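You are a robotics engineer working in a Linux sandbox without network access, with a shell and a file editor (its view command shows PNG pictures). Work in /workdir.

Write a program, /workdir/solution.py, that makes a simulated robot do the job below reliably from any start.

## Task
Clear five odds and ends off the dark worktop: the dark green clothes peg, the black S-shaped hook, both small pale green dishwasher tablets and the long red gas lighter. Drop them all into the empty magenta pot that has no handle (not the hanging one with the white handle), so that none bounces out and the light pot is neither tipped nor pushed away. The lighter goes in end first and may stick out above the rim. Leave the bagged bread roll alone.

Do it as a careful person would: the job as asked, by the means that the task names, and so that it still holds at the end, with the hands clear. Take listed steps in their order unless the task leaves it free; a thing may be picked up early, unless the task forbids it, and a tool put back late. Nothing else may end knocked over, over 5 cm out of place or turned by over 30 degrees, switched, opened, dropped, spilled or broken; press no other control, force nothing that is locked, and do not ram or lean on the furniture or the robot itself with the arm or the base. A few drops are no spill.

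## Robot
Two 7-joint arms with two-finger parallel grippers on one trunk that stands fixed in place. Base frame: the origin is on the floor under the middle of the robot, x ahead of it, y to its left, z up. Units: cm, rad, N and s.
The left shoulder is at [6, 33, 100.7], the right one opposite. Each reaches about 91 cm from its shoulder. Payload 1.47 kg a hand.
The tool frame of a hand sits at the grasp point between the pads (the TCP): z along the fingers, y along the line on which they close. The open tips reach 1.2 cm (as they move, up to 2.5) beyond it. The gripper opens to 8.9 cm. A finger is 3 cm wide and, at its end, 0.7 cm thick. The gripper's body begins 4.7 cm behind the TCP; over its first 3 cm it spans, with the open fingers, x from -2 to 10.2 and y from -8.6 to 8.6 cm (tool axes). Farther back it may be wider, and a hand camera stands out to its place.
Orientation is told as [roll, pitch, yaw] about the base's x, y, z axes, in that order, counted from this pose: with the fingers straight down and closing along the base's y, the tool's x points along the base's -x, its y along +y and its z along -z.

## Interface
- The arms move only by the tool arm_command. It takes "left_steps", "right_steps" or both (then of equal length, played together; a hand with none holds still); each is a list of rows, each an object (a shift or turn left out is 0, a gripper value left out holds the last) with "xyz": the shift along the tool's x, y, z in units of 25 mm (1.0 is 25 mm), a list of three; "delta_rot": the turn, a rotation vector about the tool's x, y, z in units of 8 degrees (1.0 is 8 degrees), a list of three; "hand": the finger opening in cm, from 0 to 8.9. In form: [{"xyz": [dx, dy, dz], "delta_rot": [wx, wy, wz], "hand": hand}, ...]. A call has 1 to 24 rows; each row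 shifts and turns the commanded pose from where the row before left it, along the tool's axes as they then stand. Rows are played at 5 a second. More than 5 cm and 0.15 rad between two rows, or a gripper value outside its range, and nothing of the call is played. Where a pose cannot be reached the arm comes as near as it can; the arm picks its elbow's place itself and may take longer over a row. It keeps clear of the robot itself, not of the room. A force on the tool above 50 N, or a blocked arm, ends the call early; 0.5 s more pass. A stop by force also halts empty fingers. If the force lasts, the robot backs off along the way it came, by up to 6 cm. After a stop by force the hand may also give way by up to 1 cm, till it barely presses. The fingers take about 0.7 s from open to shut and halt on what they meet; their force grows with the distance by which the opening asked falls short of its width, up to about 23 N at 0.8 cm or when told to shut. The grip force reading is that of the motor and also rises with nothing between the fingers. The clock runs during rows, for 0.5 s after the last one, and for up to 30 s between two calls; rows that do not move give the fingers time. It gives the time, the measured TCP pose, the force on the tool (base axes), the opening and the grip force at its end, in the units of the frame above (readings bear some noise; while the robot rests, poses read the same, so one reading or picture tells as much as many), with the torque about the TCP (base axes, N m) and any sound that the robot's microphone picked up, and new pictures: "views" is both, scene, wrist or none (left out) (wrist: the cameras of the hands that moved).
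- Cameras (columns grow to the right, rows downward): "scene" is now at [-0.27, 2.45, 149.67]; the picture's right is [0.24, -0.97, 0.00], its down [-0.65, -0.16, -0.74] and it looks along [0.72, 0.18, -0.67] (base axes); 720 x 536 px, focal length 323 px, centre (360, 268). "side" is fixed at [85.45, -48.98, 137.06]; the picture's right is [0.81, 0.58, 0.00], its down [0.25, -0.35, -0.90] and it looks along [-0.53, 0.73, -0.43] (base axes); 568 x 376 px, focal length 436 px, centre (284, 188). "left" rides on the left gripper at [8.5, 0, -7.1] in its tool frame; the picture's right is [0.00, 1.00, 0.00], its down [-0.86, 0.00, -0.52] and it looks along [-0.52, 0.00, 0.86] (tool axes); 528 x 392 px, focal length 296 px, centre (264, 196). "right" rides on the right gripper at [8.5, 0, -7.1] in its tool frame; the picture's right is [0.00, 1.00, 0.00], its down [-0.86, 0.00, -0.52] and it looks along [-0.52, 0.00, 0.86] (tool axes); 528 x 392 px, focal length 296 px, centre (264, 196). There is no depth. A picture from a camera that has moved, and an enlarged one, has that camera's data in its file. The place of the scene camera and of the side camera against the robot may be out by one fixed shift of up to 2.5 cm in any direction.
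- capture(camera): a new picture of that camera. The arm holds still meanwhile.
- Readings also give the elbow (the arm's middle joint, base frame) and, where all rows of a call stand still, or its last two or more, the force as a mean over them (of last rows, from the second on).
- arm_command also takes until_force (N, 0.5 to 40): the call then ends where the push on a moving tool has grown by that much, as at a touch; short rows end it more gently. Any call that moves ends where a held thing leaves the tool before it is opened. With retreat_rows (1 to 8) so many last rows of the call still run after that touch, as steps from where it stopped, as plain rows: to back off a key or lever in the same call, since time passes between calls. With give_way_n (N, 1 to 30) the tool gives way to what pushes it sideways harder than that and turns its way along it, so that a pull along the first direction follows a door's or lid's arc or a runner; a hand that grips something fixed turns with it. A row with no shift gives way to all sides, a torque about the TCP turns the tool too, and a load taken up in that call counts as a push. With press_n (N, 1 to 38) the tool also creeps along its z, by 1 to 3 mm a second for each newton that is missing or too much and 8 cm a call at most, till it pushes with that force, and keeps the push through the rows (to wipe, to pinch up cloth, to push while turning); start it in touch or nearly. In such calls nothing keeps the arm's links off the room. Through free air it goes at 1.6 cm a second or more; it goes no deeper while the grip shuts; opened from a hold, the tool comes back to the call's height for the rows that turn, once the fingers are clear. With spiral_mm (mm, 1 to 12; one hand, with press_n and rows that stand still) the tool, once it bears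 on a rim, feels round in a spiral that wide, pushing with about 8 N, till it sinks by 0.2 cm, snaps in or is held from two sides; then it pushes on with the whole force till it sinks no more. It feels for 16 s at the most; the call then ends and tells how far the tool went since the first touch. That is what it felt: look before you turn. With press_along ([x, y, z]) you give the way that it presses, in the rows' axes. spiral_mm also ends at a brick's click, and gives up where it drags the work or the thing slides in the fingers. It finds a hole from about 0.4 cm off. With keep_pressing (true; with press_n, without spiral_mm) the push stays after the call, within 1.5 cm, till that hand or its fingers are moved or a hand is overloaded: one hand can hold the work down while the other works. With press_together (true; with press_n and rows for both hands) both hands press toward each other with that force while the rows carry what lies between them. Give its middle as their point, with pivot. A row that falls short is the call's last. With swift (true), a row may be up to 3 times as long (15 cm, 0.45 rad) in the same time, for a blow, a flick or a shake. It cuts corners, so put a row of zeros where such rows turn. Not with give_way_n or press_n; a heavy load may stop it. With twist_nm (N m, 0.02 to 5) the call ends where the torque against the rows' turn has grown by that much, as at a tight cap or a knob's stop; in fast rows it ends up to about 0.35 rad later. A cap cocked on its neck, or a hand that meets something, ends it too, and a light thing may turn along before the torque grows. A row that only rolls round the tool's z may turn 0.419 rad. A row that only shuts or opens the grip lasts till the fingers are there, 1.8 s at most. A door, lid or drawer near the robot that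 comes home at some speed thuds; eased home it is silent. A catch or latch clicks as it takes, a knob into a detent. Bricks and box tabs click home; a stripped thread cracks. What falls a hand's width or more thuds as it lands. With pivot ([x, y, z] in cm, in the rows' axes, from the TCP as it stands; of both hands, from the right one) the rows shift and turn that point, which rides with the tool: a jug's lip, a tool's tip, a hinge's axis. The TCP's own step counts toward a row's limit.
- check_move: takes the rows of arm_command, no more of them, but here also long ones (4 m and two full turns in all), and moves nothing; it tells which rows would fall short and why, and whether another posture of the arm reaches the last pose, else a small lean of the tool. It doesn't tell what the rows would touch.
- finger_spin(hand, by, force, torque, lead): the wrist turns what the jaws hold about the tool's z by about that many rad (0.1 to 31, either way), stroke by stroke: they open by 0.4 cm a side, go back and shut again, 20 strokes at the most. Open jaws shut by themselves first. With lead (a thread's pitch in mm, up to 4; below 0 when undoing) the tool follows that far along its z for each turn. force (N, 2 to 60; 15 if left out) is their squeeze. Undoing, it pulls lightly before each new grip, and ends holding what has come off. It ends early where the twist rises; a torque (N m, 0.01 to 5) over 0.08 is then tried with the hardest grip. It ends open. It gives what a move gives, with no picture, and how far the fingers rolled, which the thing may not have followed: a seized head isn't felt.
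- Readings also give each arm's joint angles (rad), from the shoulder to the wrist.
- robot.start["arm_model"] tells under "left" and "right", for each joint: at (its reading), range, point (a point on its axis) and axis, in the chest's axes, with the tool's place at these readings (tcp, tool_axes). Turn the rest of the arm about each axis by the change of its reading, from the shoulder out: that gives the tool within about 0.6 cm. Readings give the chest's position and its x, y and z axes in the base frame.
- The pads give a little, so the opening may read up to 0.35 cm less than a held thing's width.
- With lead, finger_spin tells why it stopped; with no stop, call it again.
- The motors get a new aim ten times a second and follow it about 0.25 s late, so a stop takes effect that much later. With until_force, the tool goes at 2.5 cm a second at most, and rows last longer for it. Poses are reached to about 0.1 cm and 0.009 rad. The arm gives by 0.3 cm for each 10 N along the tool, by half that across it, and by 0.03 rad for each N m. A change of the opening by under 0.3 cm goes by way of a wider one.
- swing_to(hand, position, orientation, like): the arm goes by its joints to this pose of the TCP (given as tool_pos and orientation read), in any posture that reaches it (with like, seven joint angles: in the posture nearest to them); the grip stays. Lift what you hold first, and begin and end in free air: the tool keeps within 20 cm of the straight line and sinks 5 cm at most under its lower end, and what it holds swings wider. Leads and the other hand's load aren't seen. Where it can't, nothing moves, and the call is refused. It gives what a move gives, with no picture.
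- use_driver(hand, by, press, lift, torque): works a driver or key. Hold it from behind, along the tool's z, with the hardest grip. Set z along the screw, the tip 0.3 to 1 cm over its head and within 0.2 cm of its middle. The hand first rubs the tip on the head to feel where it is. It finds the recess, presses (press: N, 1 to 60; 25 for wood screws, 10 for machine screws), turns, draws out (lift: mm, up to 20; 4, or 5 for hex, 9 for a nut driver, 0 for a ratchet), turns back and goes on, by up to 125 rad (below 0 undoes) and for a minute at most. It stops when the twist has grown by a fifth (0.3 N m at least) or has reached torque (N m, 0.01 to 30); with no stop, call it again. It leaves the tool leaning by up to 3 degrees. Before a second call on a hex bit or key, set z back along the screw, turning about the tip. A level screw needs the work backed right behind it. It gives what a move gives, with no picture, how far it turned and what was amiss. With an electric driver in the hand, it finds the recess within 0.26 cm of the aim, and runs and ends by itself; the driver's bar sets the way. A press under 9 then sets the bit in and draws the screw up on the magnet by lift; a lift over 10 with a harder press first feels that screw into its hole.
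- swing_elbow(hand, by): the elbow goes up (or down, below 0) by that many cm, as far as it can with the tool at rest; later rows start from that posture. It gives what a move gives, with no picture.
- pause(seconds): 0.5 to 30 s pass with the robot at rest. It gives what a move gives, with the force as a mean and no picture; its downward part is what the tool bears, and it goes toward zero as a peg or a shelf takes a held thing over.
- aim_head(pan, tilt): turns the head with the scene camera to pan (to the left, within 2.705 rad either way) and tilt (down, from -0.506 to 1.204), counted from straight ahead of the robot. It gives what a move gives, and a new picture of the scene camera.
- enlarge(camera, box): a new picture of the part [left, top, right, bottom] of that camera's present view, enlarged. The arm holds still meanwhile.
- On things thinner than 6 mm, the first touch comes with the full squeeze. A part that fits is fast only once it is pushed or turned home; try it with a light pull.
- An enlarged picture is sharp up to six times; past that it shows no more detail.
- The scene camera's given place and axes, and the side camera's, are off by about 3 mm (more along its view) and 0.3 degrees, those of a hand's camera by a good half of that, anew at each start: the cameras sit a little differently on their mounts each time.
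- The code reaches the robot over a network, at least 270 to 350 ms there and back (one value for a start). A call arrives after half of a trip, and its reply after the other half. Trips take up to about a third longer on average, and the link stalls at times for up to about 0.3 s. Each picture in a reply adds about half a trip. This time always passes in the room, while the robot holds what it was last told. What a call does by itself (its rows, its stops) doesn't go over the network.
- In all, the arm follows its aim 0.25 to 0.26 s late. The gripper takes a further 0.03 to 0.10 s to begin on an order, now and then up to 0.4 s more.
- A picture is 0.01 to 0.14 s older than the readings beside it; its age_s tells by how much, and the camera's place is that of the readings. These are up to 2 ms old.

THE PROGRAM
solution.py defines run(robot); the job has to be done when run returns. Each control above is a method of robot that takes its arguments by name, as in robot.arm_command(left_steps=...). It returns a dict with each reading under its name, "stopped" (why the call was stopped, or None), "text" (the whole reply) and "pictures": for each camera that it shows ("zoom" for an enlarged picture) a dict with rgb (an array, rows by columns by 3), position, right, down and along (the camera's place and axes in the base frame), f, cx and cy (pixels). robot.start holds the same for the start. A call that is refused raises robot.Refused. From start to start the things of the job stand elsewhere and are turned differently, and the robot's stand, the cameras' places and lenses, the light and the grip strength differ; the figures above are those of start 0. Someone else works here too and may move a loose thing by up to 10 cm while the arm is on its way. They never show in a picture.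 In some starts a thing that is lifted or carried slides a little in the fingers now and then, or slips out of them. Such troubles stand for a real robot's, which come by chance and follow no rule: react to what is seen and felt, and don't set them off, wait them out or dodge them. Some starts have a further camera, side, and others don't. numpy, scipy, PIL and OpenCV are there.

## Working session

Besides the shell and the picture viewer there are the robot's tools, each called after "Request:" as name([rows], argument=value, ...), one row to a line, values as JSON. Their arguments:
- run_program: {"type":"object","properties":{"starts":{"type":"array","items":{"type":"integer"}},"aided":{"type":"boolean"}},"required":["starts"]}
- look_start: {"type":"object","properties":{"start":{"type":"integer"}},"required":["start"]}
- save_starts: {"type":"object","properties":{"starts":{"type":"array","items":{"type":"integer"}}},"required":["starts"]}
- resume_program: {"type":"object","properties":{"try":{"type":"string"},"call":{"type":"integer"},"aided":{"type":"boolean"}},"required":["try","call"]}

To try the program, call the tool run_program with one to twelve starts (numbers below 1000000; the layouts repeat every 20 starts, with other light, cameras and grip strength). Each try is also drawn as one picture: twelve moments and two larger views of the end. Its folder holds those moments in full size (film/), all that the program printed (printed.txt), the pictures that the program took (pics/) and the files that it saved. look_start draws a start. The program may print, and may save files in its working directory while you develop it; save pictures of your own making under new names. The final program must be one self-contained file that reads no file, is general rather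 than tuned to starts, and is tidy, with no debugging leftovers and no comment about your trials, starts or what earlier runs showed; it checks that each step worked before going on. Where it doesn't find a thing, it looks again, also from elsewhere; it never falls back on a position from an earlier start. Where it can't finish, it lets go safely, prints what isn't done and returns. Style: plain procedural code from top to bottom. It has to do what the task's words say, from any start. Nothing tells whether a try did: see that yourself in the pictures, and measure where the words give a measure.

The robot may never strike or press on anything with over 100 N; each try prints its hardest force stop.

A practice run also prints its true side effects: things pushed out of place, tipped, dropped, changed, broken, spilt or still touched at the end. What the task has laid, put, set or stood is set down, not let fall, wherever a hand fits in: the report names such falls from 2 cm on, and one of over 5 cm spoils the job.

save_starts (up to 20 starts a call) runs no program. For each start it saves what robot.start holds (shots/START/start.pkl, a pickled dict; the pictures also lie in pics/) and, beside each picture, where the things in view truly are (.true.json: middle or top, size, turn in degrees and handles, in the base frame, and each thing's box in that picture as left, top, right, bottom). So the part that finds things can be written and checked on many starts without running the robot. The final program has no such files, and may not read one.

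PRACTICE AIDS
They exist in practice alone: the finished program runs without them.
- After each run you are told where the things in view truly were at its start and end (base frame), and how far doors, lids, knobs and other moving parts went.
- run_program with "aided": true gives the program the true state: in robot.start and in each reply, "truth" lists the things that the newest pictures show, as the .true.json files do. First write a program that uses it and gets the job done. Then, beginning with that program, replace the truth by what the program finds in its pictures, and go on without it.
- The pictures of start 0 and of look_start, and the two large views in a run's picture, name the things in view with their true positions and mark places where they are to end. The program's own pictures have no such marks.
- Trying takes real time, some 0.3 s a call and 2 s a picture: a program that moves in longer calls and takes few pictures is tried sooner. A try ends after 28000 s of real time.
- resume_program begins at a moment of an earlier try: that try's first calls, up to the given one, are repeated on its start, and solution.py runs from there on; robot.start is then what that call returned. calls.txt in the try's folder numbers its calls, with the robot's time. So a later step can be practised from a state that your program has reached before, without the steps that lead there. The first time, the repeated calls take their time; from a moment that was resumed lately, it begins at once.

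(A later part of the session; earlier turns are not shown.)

Request:
run_program(starts=[1,4,6,19], aided=true)

```text
start 1: the program ran to its end; ended at 170 s after 92 calls; force stops 0; side effects: none; picture: runs/008_start1/film.png
truly, at the start (base frame, cm): green peg middle [59.1, -9.8, 87.2], turned -91.0 degrees; magenta pot middle [70.7, 2.5, 92.3], turned -122.0 degrees; dishwasher tablet middle [62.8, 14.1, 87.2], turned 175.0 degrees; black S-hook middle [58.9, 0.2, 87.4], turned 1.0 degrees; dishwasher tablet middle [70.6, -11.0, 87.2], turned -159.0 degrees; red gas lighter middle [84.1, -2.9, 96.5], turned 50.0 degrees; peg's jaw middle [59.1, -10.0, 88.0], turned to -0.0 degrees (shut 0.0, open 30.0)
truly, at the end (base frame, cm): green peg middle [70.0, 2.3, 87.5], turned -129.0 degrees; magenta pot middle [70.7, 2.5, 92.3], turned -122.0 degrees; dishwasher tablet middle [71.1, 1.5, 88.4], turned 167.0 degrees; black S-hook middle [72.1, 2.3, 87.9], turned -2.0 degrees; dishwasher tablet middle [71.4, 2.6, 90.0], turned -146.0 degrees; red gas lighter middle [80.9, -10.4, 88.3], turned 134.0 degrees; terracotta mug middle [74.7, 21.0, 108.5], turned -2.0 degrees; peg's jaw middle [69.3, 2.7, 87.6], turned to -0.0 degrees (shut 0.0, open 30.0); washing-up liquid middle [86.6, 7.4, 98.8], turned -24.0 degrees; lighter's button middle [79.8, -10.5, 87.3], slid to -0.0 (shut 0.0, open 0.3); small steel bowl middle [82.5, 31.3, 114.7], turned -90.0 degrees; wooden paddle board middle [68.2, 32.5, 103.2], turned -90.0 degrees; steel skimmer middle [102.2, -7.3, 103.2], turned -29.0 degrees; left rubber glove middle [88.3, 29.4, 120.0], turned -91.0 degrees; steel milk jug middle [96.1, 21.8, 105.5], turned 0.0 degrees; black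 and white mug middle [77.0, 32.2, 98.1], turned -102.0 degrees
truly, parts that move: peg's jaw turns from 0 (shut) to 30 (open) degrees: -0 at the start, -0 to -0 on the way, -0 at the end; dishwasher program dial turns from 0 (shut) to 180 (open) degrees: 0 at the start, 0 to 0 on the way, 0 at the end; lighter's button slides from 0 (shut) to 3 (open) mm: -0 at the start, -0 to -0 on the way, -0 at the end; dishwasher start button slides from 0 (shut) to 3 (open) mm: -0 at the start, -0 to -0 on the way, -0 at the end; tap spout turns from 0 (shut) to 22 (open) degrees: 0 at the start, 0 to 0 on the way, 0 at the end; tap knob turns from 0 (shut) to 85 (open) degrees: 0 at the start, 0 to 0 on the way, 0 at the end; water stop cock turns from 0 (shut) to 90 (open) degrees: 90 at the start, 90 to 90 on the way, 90 at the end

start 4: the program ran to its end; ended at 189 s after 94 calls; force stops 0; side effects: none; picture: runs/008_start4/film.png
truly, at the start (base frame, cm): green peg middle [50.3, 16.3, 87.2], turned -58.0 degrees; magenta pot middle [61.9, 2.7, 92.3], turned 142.0 degrees; dishwasher tablet middle [56.6, 13.9, 87.2], turned 77.0 degrees; black S-hook middle [48.9, 0.2, 87.4], turned 1.0 degrees; dishwasher tablet middle [49.1, -11.8, 87.2], turned -160.0 degrees; red gas lighter middle [68.9, -10.3, 96.5], turned 143.0 degrees; terracotta mug middle [64.7, 21.0, 108.5], turned -2.0 degrees; wooden paddle board middle [58.2, 32.5, 103.2], turned -90.0 degrees; peg's jaw middle [50.4, 16.1, 88.0], turned to -0.0 degrees (shut 0.0, open 30.0); thin wooden board middle [60.4, 37.3, 101.8], turned -90.0 degrees; small steel bowl middle [72.5, 31.3, 114.7], turned -90.0 degrees; steel plate middle [67.9, 41.8, 117.9], turned -128.0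 degrees
truly, at the end (base frame, cm): green peg middle [61.4, 2.3, 87.5], turned -108.0 degrees; magenta pot middle [61.8, 2.7, 92.3], turned 142.0 degrees; dishwasher tablet middle [60.9, 4.6, 88.6], turned 116.0 degrees; black S-hook middle [63.2, 2.7, 87.8], turned 8.0 degrees; dishwasher tablet middle [62.4, 1.3, 88.4], turned 168.0 degrees; red gas lighter middle [63.7, 3.6, 95.5], turned 107.0 degrees; terracotta mug middle [64.7, 21.0, 108.5], turned -2.0 degrees; peg's jaw middle [60.5, 2.4, 87.5], turned to -0.0 degrees (shut 0.0, open 30.0); washing-up liquid middle [76.6, 7.4, 98.8], turned -24.0 degrees; wooden paddle board middle [58.2, 32.5, 103.2], turned -90.0 degrees; bread roll in a bag middle [50.8, 38.2, 88.8]; thin wooden board middle [60.4, 37.3, 101.8], turned -90.0 degrees; small steel bowl middle [72.5, 31.3, 114.7], turned -90.0 degrees; steel skimmer middle [92.2, -7.3, 103.2], turned -29.0 degrees; left rubber glove middle [78.3, 29.4, 120.0], turned -91.0 degrees; steel milk jug middle [86.1, 21.8, 105.5], turned 0.0 degrees
truly, parts that move: peg's jaw turns from 0 (shut) to 30 (open) degrees: -0 at the start, -0 to -0 on the way, -0 at the end; dishwasher program dial turns from 0 (shut) to 180 (open) degrees: 0 at the start, 0 to 0 on the way, 0 at the end; dishwasher power button slides from 0 (shut) to 3 (open) mm: -0 at the start, -0 to -0 on the way, -0 at the end; tap spout turns from 0 (shut) to 22 (open) degrees: 0 at the start, 0 to 0 on the way, 0 at the end; lighter's button slides from 0 (shut) to 3 (open) mm: -0 at the start, -0 to -0 on the way, -0 at the end; dishwasher start button slides from 0 (shut) to 3 (open) mm: -0 at the start, -0 to -0 on the way, -0 at the end; tap knob turns from 0 (shut) to 85 (open) degrees: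 0 at the start, 0 to 0 on the way, 0 at the end

start 6: the program ran to its end; ended at 202 s after 97 calls; force stops 0; side effects: none; picture: runs/008_start6/film.png
truly, at the start (base frame, cm): green peg middle [70.8, 14.8, 87.2], turned -175.0 degrees; magenta pot middle [70.5, 3.4, 92.3], turned -161.0 degrees; dishwasher tablet middle [57.9, 7.3, 87.2], turned 110.0 degrees; black S-hook middle [58.9, 0.2, 87.4], turned 1.0 degrees; dishwasher tablet middle [66.2, -11.5, 87.2], turned -44.0 degrees; red gas lighter middle [78.0, -6.8, 96.5], turned 70.0 degrees; terracotta mug middle [74.7, 21.0, 108.5], turned -2.0 degrees; wooden paddle board middle [68.2, 32.5, 103.2], turned -90.0 degrees
truly, at the end (base frame, cm): green peg middle [70.4, 4.5, 87.6], turned -164.0 degrees; magenta pot middle [70.3, 3.5, 92.3], turned -161.0 degrees; dishwasher tablet middle [72.1, 2.0, 88.7], turned -42.0 degrees; black S-hook middle [68.4, 3.1, 88.5], turned 8.0 degrees; dishwasher tablet middle [68.5, 4.6, 89.3], turned 146.0 degrees; red gas lighter middle [70.9, 5.2, 95.7], turned 79.0 degrees; lighter's button middle [72.0, 4.2, 95.3], slid to -0.0 (shut 0.0, open 0.3); terracotta mug middle [74.7, 21.0, 108.5], turned -2.0 degrees; peg's jaw middle [70.2, 4.4, 88.4], turned to -0.0 degrees (shut 0.0, open 30.0); washing-up liquid middle [86.6, 7.4, 98.8], turned -24.0 degrees; small steel bowl middle [82.5, 31.3, 114.7], turned -90.0 degrees; wooden paddle board middle [68.2, 32.5, 103.2], turned -90.0 degrees; left rubber glove middle [88.3, 29.4, 120.0], turned -91.0 degrees; steel milk jug middle [96.1, 21.8, 105.5], turned 0.0 degrees; black and white mug middle [77.0, 32.2, 98.1], turned -102.0 degrees; steel skimmer middle [102.2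, -7.3, 103.2], turned -29.0 degrees
truly, parts that move: peg's jaw turns from 0 (shut) to 30 (open) degrees: -0 at the start, -0 to -0 on the way, -0 at the end; dishwasher program dial turns from 0 (shut) to 180 (open) degrees: 0 at the start, 0 to 0 on the way, 0 at the end; dishwasher start button slides from 0 (shut) to 3 (open) mm: -0 at the start, -0 to -0 on the way, -0 at the end; tap spout turns from 0 (shut) to 22 (open) degrees: 0 at the start, 0 to 0 on the way, 0 at the end; tap knob turns from 0 (shut) to 85 (open) degrees: 0 at the start, 0 to 0 on the way, 0 at the end; lighter's button slides from 0 (shut) to 3 (open) mm: -0 at the start, -0 to -0 on the way, -0 at the end; water stop cock turns from 0 (shut) to 90 (open) degrees: 90 at the start, 90 to 90 on the way, 90 at the end

start 19: the program ran to its end; ended at 174 s after 93 calls; force stops 0; side effects: none; picture: runs/008_start19/film.png
truly, at the start (base frame, cm): green peg middle [70.3, -6.5, 87.2], turned -169.0 degrees; magenta pot middle [70.3, 4.2, 92.3], turned -136.0 degrees; dishwasher tablet middle [58.1, 16.5, 87.2], turned 23.0 degrees; black S-hook middle [58.9, 0.2, 87.4], turned 1.0 degrees; dishwasher tablet middle [79.9, -11.7, 87.2], turned 21.0 degrees; red gas lighter middle [68.1, -12.5, 96.5], turned 94.0 degrees; lighter's button middle [69.4, -12.8, 95.8], slid to -0.0 (shut 0.0, open 0.3)
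truly, at the end (base frame, cm): green peg middle [70.9, 3.7, 87.6], turned -160.0 degrees; magenta pot middle [70.3, 4.1, 92.3], turned -136.0 degrees; black S-hook middle [68.5, 3.3, 88.4], turned -105.0 degrees; dishwasher tablet middle [69.8, 5.2, 89.3], turned 44.0 degrees; red gas lighter middle [70.8, 6.2, 95.8], turned 89.0 degrees; lighter's button middle [71.7, 5.4, 95.0], slid to -0.0 (shut 0.0, open 0.3); terracotta mug middle [74.7, 21.0, 108.5], turned -2.0 degrees; peg's jaw middle [70.8, 3.7, 88.4], turned to -0.0 degrees (shut 0.0, open 30.0); washing-up liquid middle [86.6, 7.4, 98.8], turned -24.0 degrees; small steel bowl middle [82.5, 31.3, 114.7], turned -90.0 degrees; wooden paddle board middle [68.2, 32.5, 103.2], turned -90.0 degrees; left rubber glove middle [88.3, 29.4, 120.0], turned -91.0 degrees; black and white mug middle [77.0, 32.2, 98.1], turned -102.0 degrees; steel milk jug middle [96.1, 21.8, 105.5], turned 0.0 degrees; thin wooden board middle [70.4, 37.3, 101.8], turned -90.0 degrees; steel skimmer middle [102.2, -7.3, 103.2], turned -29.0 degrees
truly, parts that move: lighter's button slides from 0 (shut) to 3 (open) mm: -0 at the start, -0 to -0 on the way, -0 at the end; dishwasher program dial turns from 0 (shut) to 180 (open) degrees: 0 at the start, 0 to 0 on the way, 0 at the end; peg's jaw turns from 0 (shut) to 30 (open) degrees: -0 at the start, -0 to 0.3 on the way, -0 at the end; dishwasher start button slides from 0 (shut) to 3 (open) mm: -0 at the start, -0 to -0 on the way, -0 at the end; tap spout turns from 0 (shut) to 22 (open) degrees: 0 at the start, 0 to 0 on the way, 0 at the end; tap knob turns from 0 (shut) to 85 (open) degrees: 0 at the start, 0 to 0 on the way, 0 at the end
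```

```bash
cd /workdir; grep -n "liquid" runs/008_start1/log.txt | cut -c1-250; sed -n '/== lighter/,$p' runs/008_start1/log.txt | cut -c1-330; for s in 4 6 19; do echo S$s; sed -n '/== lighter/,$p' runs/008_start$s/log.txt | tail -9 | head -3| cut -c1-170; done; grep -h "stopped" runs/008_start*/log.txt | grep -v "as was asked" | cut -c1-300; sed -n '/== tablet \[79/,/== lighter/p' runs/008_start19/log.txt | grep " T \|gap 0" | cut -c1-300
```

```text
11:[{'name': 'washing-up liquid', 'centre': [86.6, 7.4, 98.8], 'size': [8.6, 4.8, 24.7], 'yaw': -24.0, 'tilt': 0, 'foot_top_z': [86.5, 111.2]}]
== lighter [84.1 -2.9 86.5]
 grasp {'pose': array([ 83.67,  -3.26, 102.5 ,  -2.44,   0.5 ,  -0.6 ]), 'hover': array([ 79.33,  -6.9 , 108.16,  -2.44,   0.5 ,  -0.6 ]), 'gap': 5.5, 'width': 2.1, 'score': np.float64(2.470698115089597), 'clear': np.float64(3.0)} 2.8228508377075197
  gap 5.5 5.53 0.0 [-0.3, -0.1, 0.1] None
  mv t 146.0 [ 79.33  -6.9  108.16  -2.44   0.5   -0.6 ] err [-0.12 -0.    0.2   0.    0.    0.  ] gap 5.53 F [0.1, 0.3, 0.5] q [ 0.47  0.62 -0.28  1.18  0.7   0.72 -0.78] None
   T een peg [70.1, 2.3, 87.5] -129.0 80; nta pot [70.7, 2.5, 92.3] -122.0 0;  tablet [71.2, 1.5, 88.3] 170.0 24;  S-hook [72.1, 2.3, 87.9] -2.0 76;  tablet [71.2, 2.5, 90.2] -146.0 24; lighter [84.1, -2.9, 96.5] 50.0 0
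  mv t 148.5 [ 83.67  -3.26 102.5   -2.44   0.5   -0.6 ] err [-0.14 -0.07  0.14 -0.   -0.    0.01] gap 5.53 F [0.5, -0.6, -0.3] q [ 0.44  0.9  -0.26  0.87  0.69  0.72 -0.71] None
  gap 0 2.07 22.1 [-0.1, -0.7, 0.2] None
  mv t 152.4 [ 79.33  -6.9  109.66  -2.44   0.5   -0.6 ] err [ 0.12 -0.08  0.01 -0.   -0.    0.01] gap 2.07 F [0.2, -0.4, -0.3] q [ 0.49  0.63 -0.33  1.13  0.71  0.77 -0.77] None
 drop {'pose': array([ 70.12,   2.08, 102.94,  -2.44,   0.5 ,  -0.6 ]), 'hover': array([ 70.12,   2.08, 116.14,  -2.44,   0.5 ,  -0.6 ]), 'score': np.float64(2.599766018470306), 'clear': np.float64(2.4882579803466798)} 1.9
  mv t 156.1 [ 70.12   2.08 116.14  -2.44   0.5   -0.6 ] err [-0.06  0.03  0.04 -0.   -0.   -0.  ] gap 2.07 F [0.6, 0.5, 0.2] q [ 0.76  0.4  -0.38  1.33  0.48  0.71 -0.48] None
   T een peg [70.1, 2.3, 87.5] -129.0 80; nta pot [70.7, 2.5, 92.3] -122.0 0;  tablet [71.2, 1.5, 88.3] 170.0 24;  S-hook [72.1, 2.3, 87.9] -2.0 76;  tablet [71.2, 2.5, 90.2] -146.0 24; lighter [70.7, 2.6, 110.0] 49.0 0
  mv t 158.8 [ 70.12   2.08 106.9   -2.44   0.5   -0.6 ] err [ 0.09 -0.01  0.16 -0.   -0.   -0.  ] gap 2.07 F [0.3, 0.1, 0.3] q [ 0.77  0.42 -0.35  1.55  0.62  0.49 -0.64] None
  mv t 160.3 [ 70.17   2.05 107.01  -2.45   0.5   -0.6 ] err [0. 0. 0. 0. 0. 0.] gap 2.07 F [-0.1, 0.9, 0.5] q [ 0.77  0.42 -0.35  1.55  0.62  0.49 -0.64] stopped in row 3 (right hand): the force on the tool changed by as much as was asked; the commanded pose now lies on the row's line, as far along as the tool got
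  gap 3.57 3.54 0.0 [-0.9, 0.5, -0.6] None
  mv t 165.6 [ 65.85  -1.57 112.69  -2.45   0.5   -0.6 ] err [-0.06  0.07 -0.13  0.    0.    0.  ] gap 3.54 F [0.8, 0.6, -0.3] q [ 0.83  0.19 -0.4   1.7   0.48  0.54 -0.56] None
over [ 67.51   0.75 111.54  -2.64   0.26  -0.47] 3.0
  mv t 167.7 [ 67.51   0.75 111.54  -2.64   0.26  -0.47] err [-0.13 -0.1  -0.07  0.   -0.   -0.  ] gap 3.54 F [0.1, 0.2, -0.6] q [ 0.87  0.42 -0.49  1.32  0.26  0.91 -0.14] None
  gap 8.9 8.9 0.0 [0.8, -0.4, 0.4] None
   T een peg [70.0, 2.3, 87.5] -129.0 80; nta pot [70.7, 2.5, 92.3] -122.0 0;  tablet [71.1, 1.5, 88.4] 167.0 20;  S-hook [72.1, 2.3, 87.9] -2.0 76;  tablet [71.4, 2.6, 90.0] -146.0 20; lighter [80.9, -10.4, 88.3] 134.0 94
S4
   T een peg [61.3, 2.4, 87.5] -107.0 90; nta pot [61.9, 2.7, 92.3] 142.0 0;  tablet [61.1, 4.5, 88.7] 122.0 4;  S-hook [63.1, 2.8, 87.9] 7.0 76;  tablet [62.5, 1.8, 88.6
  mv t 174.6 [ 61.51   3.   106.76  -3.66  -0.39  -0.68] err [-0.06 -0.02 -0.07  0.    0.   -0.  ] gap 2.03 F [0.2, -0.4, -0.1] q [ 0.84  0.46 -0.05  1.35 -0.8   1.22  1.
  mv t 176.7 [ 61.44   3.05 105.75  -3.66  -0.39  -0.68] err [0. 0. 0. 0. 0. 0.] gap 2.03 F [-1.5, -0.3, 0.1] q [ 0.84  0.46 -0.05  1.37 -0.8   1.21  1.58] stopped in row
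S6
   T een peg [70.6, 4.4, 87.6] -163.0 0; nta pot [70.5, 3.4, 92.3] -161.0 0;  tablet [72.2, 1.9, 88.7] -42.0 90;  S-hook [68.8, 2.9, 88.2] 10.0 81;  tablet [68.7, 4.6, 89
  mv t 188.3 [ 70.43   2.83 106.65  -1.92   0.74  -0.27] err [-0.02  0.05  0.21 -0.   -0.   -0.  ] gap 2.03 F [0.3, -0.6, -0.5] q [ 0.07  0.58  0.45  1.28  0.44  0.81 -1.
  mv t 191.0 [ 70.37   3.08 104.9   -1.92   0.74  -0.27] err [0. 0. 0. 0. 0. 0.] gap 2.03 F [-0.3, 0.6, -0.9] q [ 0.07  0.59  0.45  1.32  0.45  0.77 -1.08] stopped in row
S19
   T een peg [70.9, 4.0, 87.6] -164.0 0; nta pot [70.3, 4.2, 92.3] -136.0 0;  tablet [70.1, 6.0, 87.6] 102.0 0;  S-hook [68.4, 3.6, 88.4] -100.0 115;  tablet [69.6, 5.0, 
  mv t 161.5 [ 69.9    3.72 106.75  -1.92   0.74  -0.27] err [-0.01  0.    0.05  0.   -0.   -0.  ] gap 1.99 F [-0.1, -0.5, -0.9] q [ 0.3   0.54  0.13  1.29  0.66  0.84 -1
  mv t 163.1 [ 69.92   3.75 106.47  -1.92   0.74  -0.27] err [0. 0. 0. 0. 0. 0.] gap 1.99 F [-0.1, 0.6, 0.9] q [ 0.3   0.54  0.13  1.3   0.67  0.84 -1.17] stopped in row 
```

```bash
cd /workdir && ls && wc -l parts/* && cat parts/1_head.py parts/2_arm.py
```

```text
handview.py
kin.py
lib0.py
mont.py
offline.py
parts
pics
rect.py
runs
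shots
solution.py
start0
t1.py
t2.py
tab.py
tri.py
   42 parts/1_head.py
  124 parts/2_arm.py
  277 parts/3_plan.py
   62 parts/4_move.py
   70 parts/x_aided.py
    4 parts/x_dbg.py
  579 total
"""Clear a peg, an S-hook, two dishwasher tablets and a gas lighter into the magenta pot.

The right arm does the work; the left one is drawn back. Lengths are in cm and angles in rad.
A pose is [x, y, z, yaw, lean about x, lean about y]; its yaw is not wrapped, so that it also
tells on which side of its stop the last joint is.
"""
import itertools

import cv2
import numpy as np
from scipy.optimize import least_squares
from scipy.spatial.transform import Rotation

UP = np.array([0.0, 0.0, 1.0])
FINGERS_DOWN = np.diag([-1.0, 1.0, -1.0])
OPEN = 8.9
ARM_SPAN = 63.3                 # shoulder to wrist centre, a little short of stretched
POT_HEIGHT, POT_RIM, POT_FOOT = 11.5, 5.25, 3.95
LIGHTER_LENGTH, LIGHTER_HOLD = 19.9, 16.0

# Fixed fittings as boxes (low corner, high corner), measured from the point of the worktop
# under the handle end of the paddle board, which the program finds in its pictures.
FITTINGS = np.array([
    [[-1.4, -0.2, 12.5], [1.4, 8.0, 20.0]],         # handle of the paddle board
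    [[-2.4, 6.6, 6.0], [4.0, 34.0, 26.5]],          # boards in their holder
    [[0.5, 6.0, 0.0], [46.0, 34.0, 45.0]],          # dish rack
    [[1.5, -1.0, 15.5], [12.0, 8.0, 29.0]],         # hanging mug
    [[19.0, -1.5, 12.0], [32.0, 8.0, 28.0]],        # hanging jug
    [[15.0, 2.0, 24.0], [30.0, 8.0, 42.0]],         # gloves
    [[33.0, -4.0, 0.0], [46.0, 8.0, 40.0]],         # cutlery holders
    [[30.5, -18.5, 0.0], [46.0, -4.0, 9.0]],        # bowl with sponges
    [[31.0, -36.0, 0.0], [46.0, -19.0, 34.0]],      # jar of utensils
    [[29.0, -40.0, 0.0], [40.0, -33.0, 14.0]],      # tap
    [[17.0, -50.0, 7.0], [33.0, -36.0, 15.0]],      # spout
    [[30.0, -38.0, 36.0], [46.0, -22.0, 54.0]],     # hanging pot
    [[8.0, -120.0, 52.0], [46.0, 34.0, 120.0]],     # wall cupboards
    [[42.0, -120.0, 0.0], [60.0, 34.0, 120.0]],     # back wall
    [[-90.0, 33.0, -90.0], [60.0, 50.0, 120.0]],    # side wall
    [[-14.0, 14.5, 0.0], [-1.0, 28.0, 5.5]],        # bread roll
])
FRONT_EDGE, SINK_EDGE, BACK_EDGE = -15.5, -32.0, 42.0


# ---------------------------------------------------------------- poses and the arm

def unit(v):
    return v / np.maximum(np.linalg.norm(v, axis=-1, keepdims=True), 1e-9)


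def turn(vector):
    """Rotation matrices for an array of rotation vectors."""
    vector = np.asarray(vector, float)
    return Rotation.from_rotvec(vector.reshape(-1, 3)).as_matrix().reshape(vector.shape[:-1] + (3, 3))


def axes_of(pose):
    """The tool's axes (as columns) at an array of poses."""
    lean = np.concatenate([pose[..., 4:6], np.zeros(pose.shape[:-1] + (1,))], -1)
    return turn(lean) @ turn(pose[..., 3:4] * UP) @ FINGERS_DOWN


def pose_of(job, position, axes, last_joint=0.0):
    """Poses for TCP positions and tool axes, with the yaw that suits that last joint angle."""
    pivot = np.cross(-UP, axes[..., 2])
    lean = unit(pivot) * np.arccos(np.clip(-axes[..., 2, 2], -1, 1))[..., None]
    level = turn(-lean) @ axes @ FINGERS_DOWN
    yaw = np.arctan2(level[..., 1, 0], level[..., 0, 0])
    out = position - job["shoulder"]
    wanted = np.arctan2(out[..., 1], out[..., 0]) - np.pi - last_joint
    yaw = yaw + 2 * np.pi * np.round((wanted - yaw) / (2 * np.pi))
    return np.concatenate([position, yaw[..., None], lean[..., :2]], -1)


def shifted(pose, shift):
    return pose + np.concatenate([shift, np.zeros_like(shift)], -1)


def forward(job, joints, hand="right"):
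    """TCP, tool axes, joint points and joint axes for rows of joint angles."""
    model = job["model"][hand]
    spin = np.tile(np.eye(3), (len(joints), 1, 1))
    shift = np.tile(job["chest"], (len(joints), 1))
    points, axes = [], []
    for i in range(7):
        point, axis = np.array(model["point"][i]), unit(np.array(model["axis"][i]))
        points.append(spin @ point + shift)
        axes.append(spin @ axis)
        spin = spin @ turn(axis * (joints[:, i, None] - model["at"][i]))
        shift = points[-1] - spin @ point
    return (spin @ np.array(model["tcp"]) + shift, spin @ np.array(model["tool_axes"]).T,
            np.stack(points, 1), np.stack(axes, 1))


def follow(job, joints, paths):
    """Predict the arm along paths (path, step, pose) from these joint angles.

    Gives the joint angles and joint points at every step, and for each path whether the arm
    follows it smoothly and within its ranges.
    """
    low, high = np.array(job["model"]["right"]["range"]).T
    low, high = low + 0.08, high - 0.08
    low[3] = 0.62
    low, high = np.minimum(low, joints), np.maximum(high, joints)
    now = np.tile(joints, (len(paths), 1))
    aims = axes_of(paths)
    good = np.ones(len(paths), bool)
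    trace, links = [], []
    for k in range(paths.shape[1]):
        before = now
        for _ in range(2):
            tcp, axes, points, hinges = forward(job, now)
            twist = Rotation.from_matrix(aims[:, k] @ axes.transpose(0, 2, 1)).as_rotvec()
            error = np.concatenate([(paths[:, k, :3] - tcp) / 100, twist], 1)
            jac = np.concatenate([np.cross(hinges, tcp[:, None] - points) / 100, hinges], 2)
            gram = jac.transpose(0, 2, 1) @ jac + 1e-6 * np.eye(6)
            now = now + np.clip((jac @ np.linalg.solve(gram, error[..., None]))[..., 0], -0.5, 0.5)
        good &= np.abs(error[:, :3]).max(1) < 0.005
        good &= np.abs(now - before).max(1) < 0.4
        good &= ((now > low - 0.01) & (now < high + 0.01)).all(1)
        trace.append(now)
        links.append(points)
    return np.stack(trace, 1), np.stack(links, 1), good


def wrist_centre(job, poses, axes):
    """Where the wrist centre is when the forearm comes straight from the shoulder."""
    along = axes[..., 2]
    heel = poses[..., :3] - 24.7 * along
    back = job["shoulder"] + 4 * UP - heel
    return heel + 7.6 * unit(back - along * (back * along).sum(-1, keepdims=True))


def within_reach(job, poses):
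    wrist = wrist_centre(job, poses, axes_of(poses))
    out = poses[..., :3] - job["shoulder"]
    last_joint = np.arctan2(out[..., 1], out[..., 0]) - np.pi - poses[..., 3]
    return (np.linalg.norm(wrist - job["shoulder"], axis=-1) < ARM_SPAN) & (np.abs(last_joint) < 2.95)


def tip_reach(gap):
    """How far the finger tips stand beyond the TCP at this opening."""
    return np.sqrt(5.5 ** 2 - (gap / 2 - 0.9) ** 2) - 2.99


def hand_balls(gap):
    """The hand as balls (x, y, z, radius) in the tool frame, the finger plates first."""
    tip, half = tip_reach(gap), gap / 2
    swing = np.arcsin((half - 0.9) / 5.5) + 0.46
    knuckle = np.array([3.3 + 5.0 * np.sin(swing), -9.1 + 5.0 * np.cos(swing)])
    heel = np.array([half + 2.6, tip - 6.1])
    side = [(x, half + 0.35, tip - z, 0.36) for x in (-1.15, -0.4, 0.4, 1.15) for z in (0.35, 1.2, 2.1)]
    side += [(x, half + 0.45, tip - 3.2, 0.5) for x in (-1.0, 0.0, 1.0)]
    side += [(x, half + 1.1, tip - 4.6, 0.75) for x in (-0.9, 0.0, 0.9)]
    side += [(x, half + 1.8, tip - 5.4, 0.75) for x in (-0.7, 0.7)]
    side += [(0, *at, 0.85) for at in (heel, knuckle, (heel + knuckle) / 2, (knuckle + [3.5, -9.1]) / 2)]
    side += [(x, y, -5.9, 1.25) for x in (-1.2, 1.2) for y in (1.2, 3.6)]
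    side += [(x, 3.4, z, 1.7) for x, z in ((-1.2, -8), (1.2, -8), (-1.7, -10.5), (1.7, -10.5), (-2, -13), (2, -13))]
    side += [(0, 1.2, -9, 3.1), (0, 1.0, -12.5, 3.8), (0, 4.3, -16, 1.3)]
    side += [(x, 0.5, z, 1.1) for x, z in ((8.0, -7.2), (9.2, -6.7), (8.7, -8.8), (9.8, -8.1))]
    middle = [(6.8, 0, -10, 0.9), (5, 0, -11.2, 0.9), (0, 0, -16, 4.2), (0, 0, -20, 4.6), (0, 0, -24.5, 5.2)]
    mirrored = [(x, -y, z, r) for x, y, z, r in side]
    return np.array([ball for pair in zip(side, mirrored) for ball in pair] + middle)


PLATE_BALLS = 24
```

```bash
cd /workdir && cat parts/3_plan.py
```

```text
# ---------------------------------------------------------------- obstacles and planning

def rods_of(thing):
    """A thing as rods (end, end, radius) in the base frame."""
    return [(thing["at"] + thing["axes"] @ np.array(a), thing["at"] + thing["axes"] @ np.array(b), r)
            for a, b, r in RODS[thing["kind"]]]


RODS = {
    "peg": [((-2.5, 0, 0.7), (2.5, 0, 0.7), 0.7), ((-2.5, 0, 2.0), (2.5, 0, 0.9), 0.7)],
    "hook": [((-2.2, 0, 1.0), (2.0, 0, 0.6), 1.4)],
    "tablet": [((y, -1.2, 0.7), (y, 1.2, 0.7), 0.8) for y in (-0.6, 0.6)],
    "lighter": [((0, 0, 0.5), (0, 0, 7), 0.6), ((0, 0, 8), (0, 0, 18.4), 1.5),
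                ((-0.8, 0, 8), (0, 0, 16), 1.4), ((0.8, 0, 8), (0, 0, 16), 1.4)],
}


def obstacles(job, but=None, hollow=False):
    """What the hand must keep off, each grown by a margin that suits it."""
    corner = np.array([*job["board"], job["top"]])
    bottle = np.array([*job["bottle"], job["top"]])
    broad = np.array([2.0, -1.7, 0])
    rods = [(bottle + s * broad + 2 * UP, bottle + s * broad + 13 * UP, 3.6) for s in (-1, 0, 1)]
    rods += [(bottle + 13 * UP, bottle + 16 * UP, 3.8), (bottle + 16 * UP, bottle + 22.5 * UP, 2.4)]
    rods += job["left_arm"]
    for thing in job["things"]:
        if thing is not but:
            margin = 0.5 if thing["kind"] == "lighter" else -0.3
            rods += [(a, b, r + margin) for a, b, r in rods_of(thing)]
    return {"boxes": FITTINGS + corner + np.array([[-0.4], [0.4]]), "rods": rods, "hollow": hollow,
            "pot": np.array([*job["pot"], job["top"]]), "edge": corner[0] + FRONT_EDGE}


def distance(room, points):
    """Distance from points to the nearest obstacle other than the worktop."""
    flat = points.reshape(-1, 3).astype(np.float32)
    low, high = flat.min(0), flat.max(0)
    x, y, z = (flat - room["pot"].astype(np.float32)).T
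    out = np.hypot(x, y) - POT_FOOT - (POT_RIM - POT_FOOT) * np.minimum(z / POT_HEIGHT, 1)
    out = np.maximum(np.abs(out + 0.1) - 0.1 if room["hollow"] else out, 0)
    best = np.hypot(out, np.maximum(z - POT_HEIGHT, 0))
    for a, b in room["boxes"].astype(np.float32):
        if (np.maximum(a - high, low - b) < 9).all():
            gap = np.maximum(np.maximum(a - flat, flat - b), 0)
            best = np.minimum(best, np.sqrt(np.einsum("ij,ij->i", gap, gap)))
    for a, b, radius in room["rods"]:
        if (np.maximum(np.minimum(a, b) - high, low - np.maximum(a, b)) < 9 + radius).all():
            gap, run = flat - a.astype(np.float32), (b - a).astype(np.float32)
            gap -= np.clip(gap @ run / (run @ run), 0, 1)[:, None] * run
            best = np.minimum(best, np.sqrt(np.einsum("ij,ij->i", gap, gap)) - radius)
    return best.reshape(points.shape[:-1])


def clearance(job, room, poses, balls, links=None):
    """Least room round hand, load and forearm at an array of poses, counted up to 3 cm.

    The finger plates and the load may come right down to the worktop.
    """
    axes = axes_of(poses)
    points = poses[..., None, :3] + balls[:, :3] @ axes.swapaxes(-1, -2)
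    least = (distance(room, points) - balls[:, 3]).min(-1)
    floor = np.hypot(points[..., 2] - job["top"], np.maximum(room["edge"] - points[..., 0], 0))
    floor = np.where((points[..., 2] < job["top"]) & (points[..., 0] > room["edge"]), -floor, floor) - balls[:, 3]
    body = np.zeros(len(balls), bool)
    body[PLATE_BALLS:len(hand_balls(OPEN))] = True
    least = np.minimum(least, floor[..., body].min(-1))
    least = np.minimum(least, np.where(floor[..., ~body].min(-1) < -0.7, -1, 3))
    if links is None:
        wrist = wrist_centre(job, poses, axes)
        elbow = wrist + 35 * unit(job["shoulder"] + 25 * UP - wrist)
    else:
        wrist, elbow = links[..., 4, :], links[..., 3, :]
    arm = wrist[..., None, :] + np.linspace(0, 1, 6)[:, None] * (elbow - wrist)[..., None, :]
    girth = np.array([6.0, 5.5, 5.5, 6.5, 8.0, 9.0])
    floor = np.hypot(np.maximum(arm[..., 2] - job["top"], 0), np.maximum(room["edge"] - arm[..., 0], 0))
    return np.minimum(least, (np.minimum(distance(room, arm), floor) - girth).min(-1))


def strides(a, b):
    """How many steps of 2 cm or 0.1 rad lie between two poses."""
    change = b - a
    return np.maximum(np.linalg.norm(change[..., :3], axis=-1) / 2, np.linalg.norm(change[..., 3:], axis=-1) / 0.1)


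def joined(corners, count=None):
    """Evenly spaced poses along straight legs through the corners."""
    corners = np.array(corners)
    marks = np.concatenate([[0], np.cumsum(strides(corners[:-1], corners[1:]) + 1e-6)])
    at = np.linspace(0, marks[-1], (count or int(marks[-1]) + 1) + 1)[1:]
    return np.stack([np.interp(at, marks, column) for column in corners.T], 1)


def route(job, room, start, joints, goal, balls, then=()):
    """Corners of a short free way to the goal from which the arm can go on to the poses `then`.

    Gives the corners, the way's clearance and the joint angles at its very end, or None.
    """
    def raised(pose, height, back):
        toward = unit((job["shoulder"] - pose[:3]) * [1, 1, 0])
        return shifted(pose, back * toward + max(height - pose[2], 0) * UP)

    ways = [[start, goal]]
    middle = (start + goal) / 2
    for height, back in itertools.product(job["top"] + np.array([10, 17, 23, 29, 35]), (0, 7, 15)):
        first, last = raised(start, height, back), raised(goal, height, back)
        ways += [[start, raised(middle, height, back), goal], [start, first, goal], [start, last, goal],
                 [start, first, last, goal]]
        if back:
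            ways.append([start, first, raised(middle, height, 2 * back), last, goal])
    lengths = np.array([strides(np.array(way[:-1]), np.array(way[1:])).sum() for way in ways])
    ends = min(clearance(job, room, np.array([start, goal]), balls).min(), 2.5)
    best = None
    for batch in np.array_split(np.argsort(lengths), [1, 8, 28]):
        paths = np.array([joined(ways[i], int(lengths[batch].max()) + 2) for i in batch])
        steps = paths.shape[1]
        if len(then):
            paths = np.concatenate([paths, np.tile(joined([goal, *then]), (len(batch), 1, 1))], 1)
        trace, links, good = follow(job, joints, paths)
        if good.any():
            room_left = clearance(job, room, paths[good, :steps], balls, links[good, :steps]).min(1)
            worth = np.minimum(room_left, ends - 0.1) - 0.002 * lengths[batch[good]]
            k = int(np.argmax(worth))
            if best is None or room_left[k] > best[1]:
                best = (ways[batch[good][k]][1:], room_left[k], trace[good][k, -1])
            if best[1] >= ends - 0.1:
                break
    return best if best is not None and best[1] > min(0.3, ends - 0.1) else None


def leaning_axes(closing, pitch, roll):
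    """Tool axes that close along that heading, pitched about it and then rolled."""
    zero = np.zeros_like(pitch)
    return (turn((closing - np.pi / 2)[:, None] * UP) @ FINGERS_DOWN
            @ turn(np.stack([zero, pitch, zero], 1)) @ turn(np.stack([roll, zero, zero], 1)))


def grid(*ranges):
    return [column.ravel() for column in np.meshgrid(*ranges, indexing="ij")]


def low_grasps(job, pinch):
    """Poses and costs for pinching something that lies on the worktop."""
    flip, skew, pitch, roll, slide = grid([0, np.pi], pinch["skews"], np.radians(np.arange(-56, 57, 7)),
                                          np.radians([-24, -16, -8, 0, 8, 16, 24]), pinch["slides"])
    axes = leaning_axes(pinch["heading"] + flip + skew, pitch, roll)
    width, gap = pinch["width"], pinch["gap"]
    corners = np.array([(x, s * (g / 2 + 0.4), tip_reach(g)) for x in (-1.5, 1.5) for s in (-1, 1) for g in (width, gap)])
    height = 0.2 - (axes[:, 2] @ corners.T).min(1)
    x, z = grid(np.linspace(-1.4, 1.4, 15), tip_reach(width) - np.linspace(0.1, 2.9, 15))
    plate = np.stack([x, 0 * x, z], 1) @ axes.swapaxes(1, 2)
    upper = plate[..., 2] + (height + np.abs(axes[:, 2, 1]) * width / 2)[:, None]
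    touching = upper < pinch["height"]
    area = touching.sum(1) * 0.04
    middle = (plate * touching[..., None]).sum(1) / np.maximum(touching.sum(1), 1)[:, None]
    across = np.array([-np.sin(pinch["heading"]), np.cos(pinch["heading"]), 0])
    position = pinch["at"] + slide[:, None] * across - middle
    position[:, 2] = job["top"] + height
    cost = (pinch["cost"] + 0.9 * np.abs(pitch) + 3.0 * np.abs(roll) + 1.5 * np.abs(skew) + 0.3 * np.abs(slide)
            + 0.8 * np.maximum(1.2 - area, 0))
    keep = area > 0.45
    return pose_of(job, position[keep], axes[keep]), cost[keep]


def pinches(thing):
    """The ways to pinch a lying thing: place, heading, width, opening, height and leeway."""
    def pinch(place, axis, width, spare, height, skew, slide, cost):
        line = thing["axes"] @ np.array(axis, float)
        return {"at": thing["at"] + thing["axes"] @ np.array(place, float), "heading": np.arctan2(line[1], line[0]),
                "width": width, "gap": min(width + spare, OPEN), "height": height, "cost": cost,
                "skews": np.radians([-skew, 0, skew]), "slides": [-slide, 0, slide]}

    if thing["kind"] == "tablet":
        return [pinch((0, 0, 0), (1, 0, 0), 2.6, 2.0, 1.3, 12, 0.7, 0),
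                pinch((0, 0, 0), (0, 1, 0), 3.6, 1.8, 1.3, 10, 0.4, 0.15)]
    if thing["kind"] == "peg":
        return [pinch((0, 0, 0), (0, 1, 0), 1.2, 2.2, 1.6, 18, 1.2, 0)]
    return [pinch((HOOK_AT, 0, 0), (0, 1, 0), HOOK_W, 5.6 - HOOK_W, 1.5, 10, 0.3, 0)]


HOOK_AT, HOOK_W = 0.9, 3.0


def upright_grasps(job, thing):
    """Poses and costs for taking the standing lighter near its top, well above the button."""
    closing, pitch = grid(np.radians(np.arange(0, 360, 10)), np.radians(np.arange(-65, 66, 5)))
    keep = np.abs(pitch) > 0.4
    closing, pitch = closing[keep], pitch[keep]
    axes = leaning_axes(closing, pitch, 0 * pitch)
    position = thing["at"] + LIGHTER_HOLD * thing["axes"][:, 2] - 0.8 * axes[..., 2] * [1, 1, 0]
    broad = axes[..., 1] @ thing["axes"][:, 0]
    cost = 1.2 * np.abs(np.abs(pitch) - 0.75) + 0.5 * np.abs(broad) + 0.4 * (axes[:, 2, 0] < 0)
    return pose_of(job, position, axes), cost


def backed(poses, by):
    return shifted(poses, -by * axes_of(poses)[..., 2])


def ranked(job, room, poses, cost, balls, outward, limit=1500):
    """Indices and scores of the poses that are in reach and free, also on their way out, best first."""
    order = np.flatnonzero(within_reach(job, poses) & within_reach(job, outward))
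    order = order[np.argsort(cost[order])][:limit]
    least = np.full(len(order), 3.0)
    for part in (0, 1, 0.5, 0.2, 0.75):
        if len(order):
            least = np.minimum(least, clearance(job, room, poses[order] + part * (outward - poses)[order], balls))
            order, least = order[least > 0.15], least[least > 0.15]
    score = 1.6 * np.minimum(least, 1.0) + 0.5 * np.minimum(least, 2.0) - cost[order]
    best = np.argsort(-score)
    return order[best], score[best], least[best]


def grasp_options(job, thing):
    """Free grasps of a thing, best first."""
    room = obstacles(job, but=thing)
    if thing["kind"] == "lighter":
        families = [({"gap": 5.5, "width": 2.1}, *upright_grasps(job, thing))]
    else:
        families = [(pinch, *low_grasps(job, pinch)) for pinch in pinches(thing)]
    options = []
    for pinch, poses, cost in families:
        hovers = backed(poses, 8)
        order, score, least = ranked(job, room, poses, cost, hand_balls(pinch["gap"]), hovers)
        options += [{"pose": poses[i], "hover": hovers[i], "gap": pinch["gap"], "width": pinch["width"],
                     "score": s, "clear": c} for i, s, c in zip(order, score, least)]
    return sorted(options, key=lambda option: -option["score"])


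def load_balls(thing, pose):
    """A thing as balls in the frame of a tool at that pose."""
    axes = axes_of(pose)
    balls = []
    for a, b, radius in rods_of(thing):
        for part in np.linspace(0, 1, 2 + int(np.linalg.norm(b - a) / 1.5)):
            balls.append([*((a + part * (b - a) - pose[:3]) @ axes), radius])
    return np.array(balls)


def drop_options(job, load, gap, near):
    """Poses that hold a small load as deep in the mouth of the pot as the hand fits, best first."""
    closing, pitch, depth, beyond = grid(np.radians(np.arange(0, 360, 20)), np.radians(np.arange(-49, 50, 7)),
                                         [-3.6, -2.8, -2.0, -1.2, -0.4], [0, 0.8])
    axes = leaning_axes(closing, pitch, 0 * pitch)
    position = (np.array([*job["pot"], job["top"] + POT_HEIGHT]) + depth[:, None] * UP
                + beyond[:, None] * unit(axes[..., 2] * [1, 1, 0]) - axes @ load[:, :3].mean(0))
    poses = pose_of(job, position, axes)
    cost = 0.3 * depth + 0.3 * beyond + 0.8 * np.abs(pitch) + 0.2 * np.abs(poses[:, 3] - near[3])
    hovers = shifted(backed(poses, 2.5), (3.5 - depth)[:, None] * UP)
    balls = np.concatenate([hand_balls(gap), load])
    order, score, least = ranked(job, obstacles(job, hollow=True), poses, cost, balls, hovers)
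    return [{"pose": poses[i], "hover": hovers[i], "score": s, "clear": c} for i, s, c in zip(order, score, least)]


def stand_options(job, held, gap, near):
    """Poses that stand the held lighter on the bottom of the pot, best first.

    `held` is the lighter in the tool frame. It enters the middle of the mouth, leaning a little.
    """
    tip, shaft = held["at"], held["axes"][:, 2]
    side = unit(np.cross([0, 1, 0], shaft))
    upright = np.stack([side, np.cross(shaft, side), shaft])
    heading, lean = grid(np.radians(np.arange(0, 360, 10)), np.radians(LEANS))
    axes = turn(heading[:, None] * UP) @ turn(lean[:, None] * np.array([0.0, 1, 0])) @ upright
    rising = axes @ shaft
    foot = np.array([*job["pot"], job["top"] + 0.3]) - np.minimum(7 * np.abs(lean), 2.4)[:, None] * unit(rising * [1, 1, 0])
    poses = pose_of(job, foot - axes @ tip, axes)
    above = np.array([*job["pot"], job["top"] + POT_HEIGHT + 2.0])
    hovers = shifted(poses, above - foot)
    cost = 0.2 * np.abs(poses[:, 3] - near[3]) + 0 * lean
    balls = np.concatenate([hand_balls(gap), load_balls(held, np.array([0, 0, 0, 0, 0, 0.0])) * [-1, 1, -1, 1]])
    order, score, least = ranked(job, obstacles(job, hollow=True), poses, cost, balls, hovers)
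    return [{"pose": poses[i], "hover": hovers[i], "score": s, "clear": c} for i, s, c in zip(order, score, least)]


LEANS = [0.0]
```

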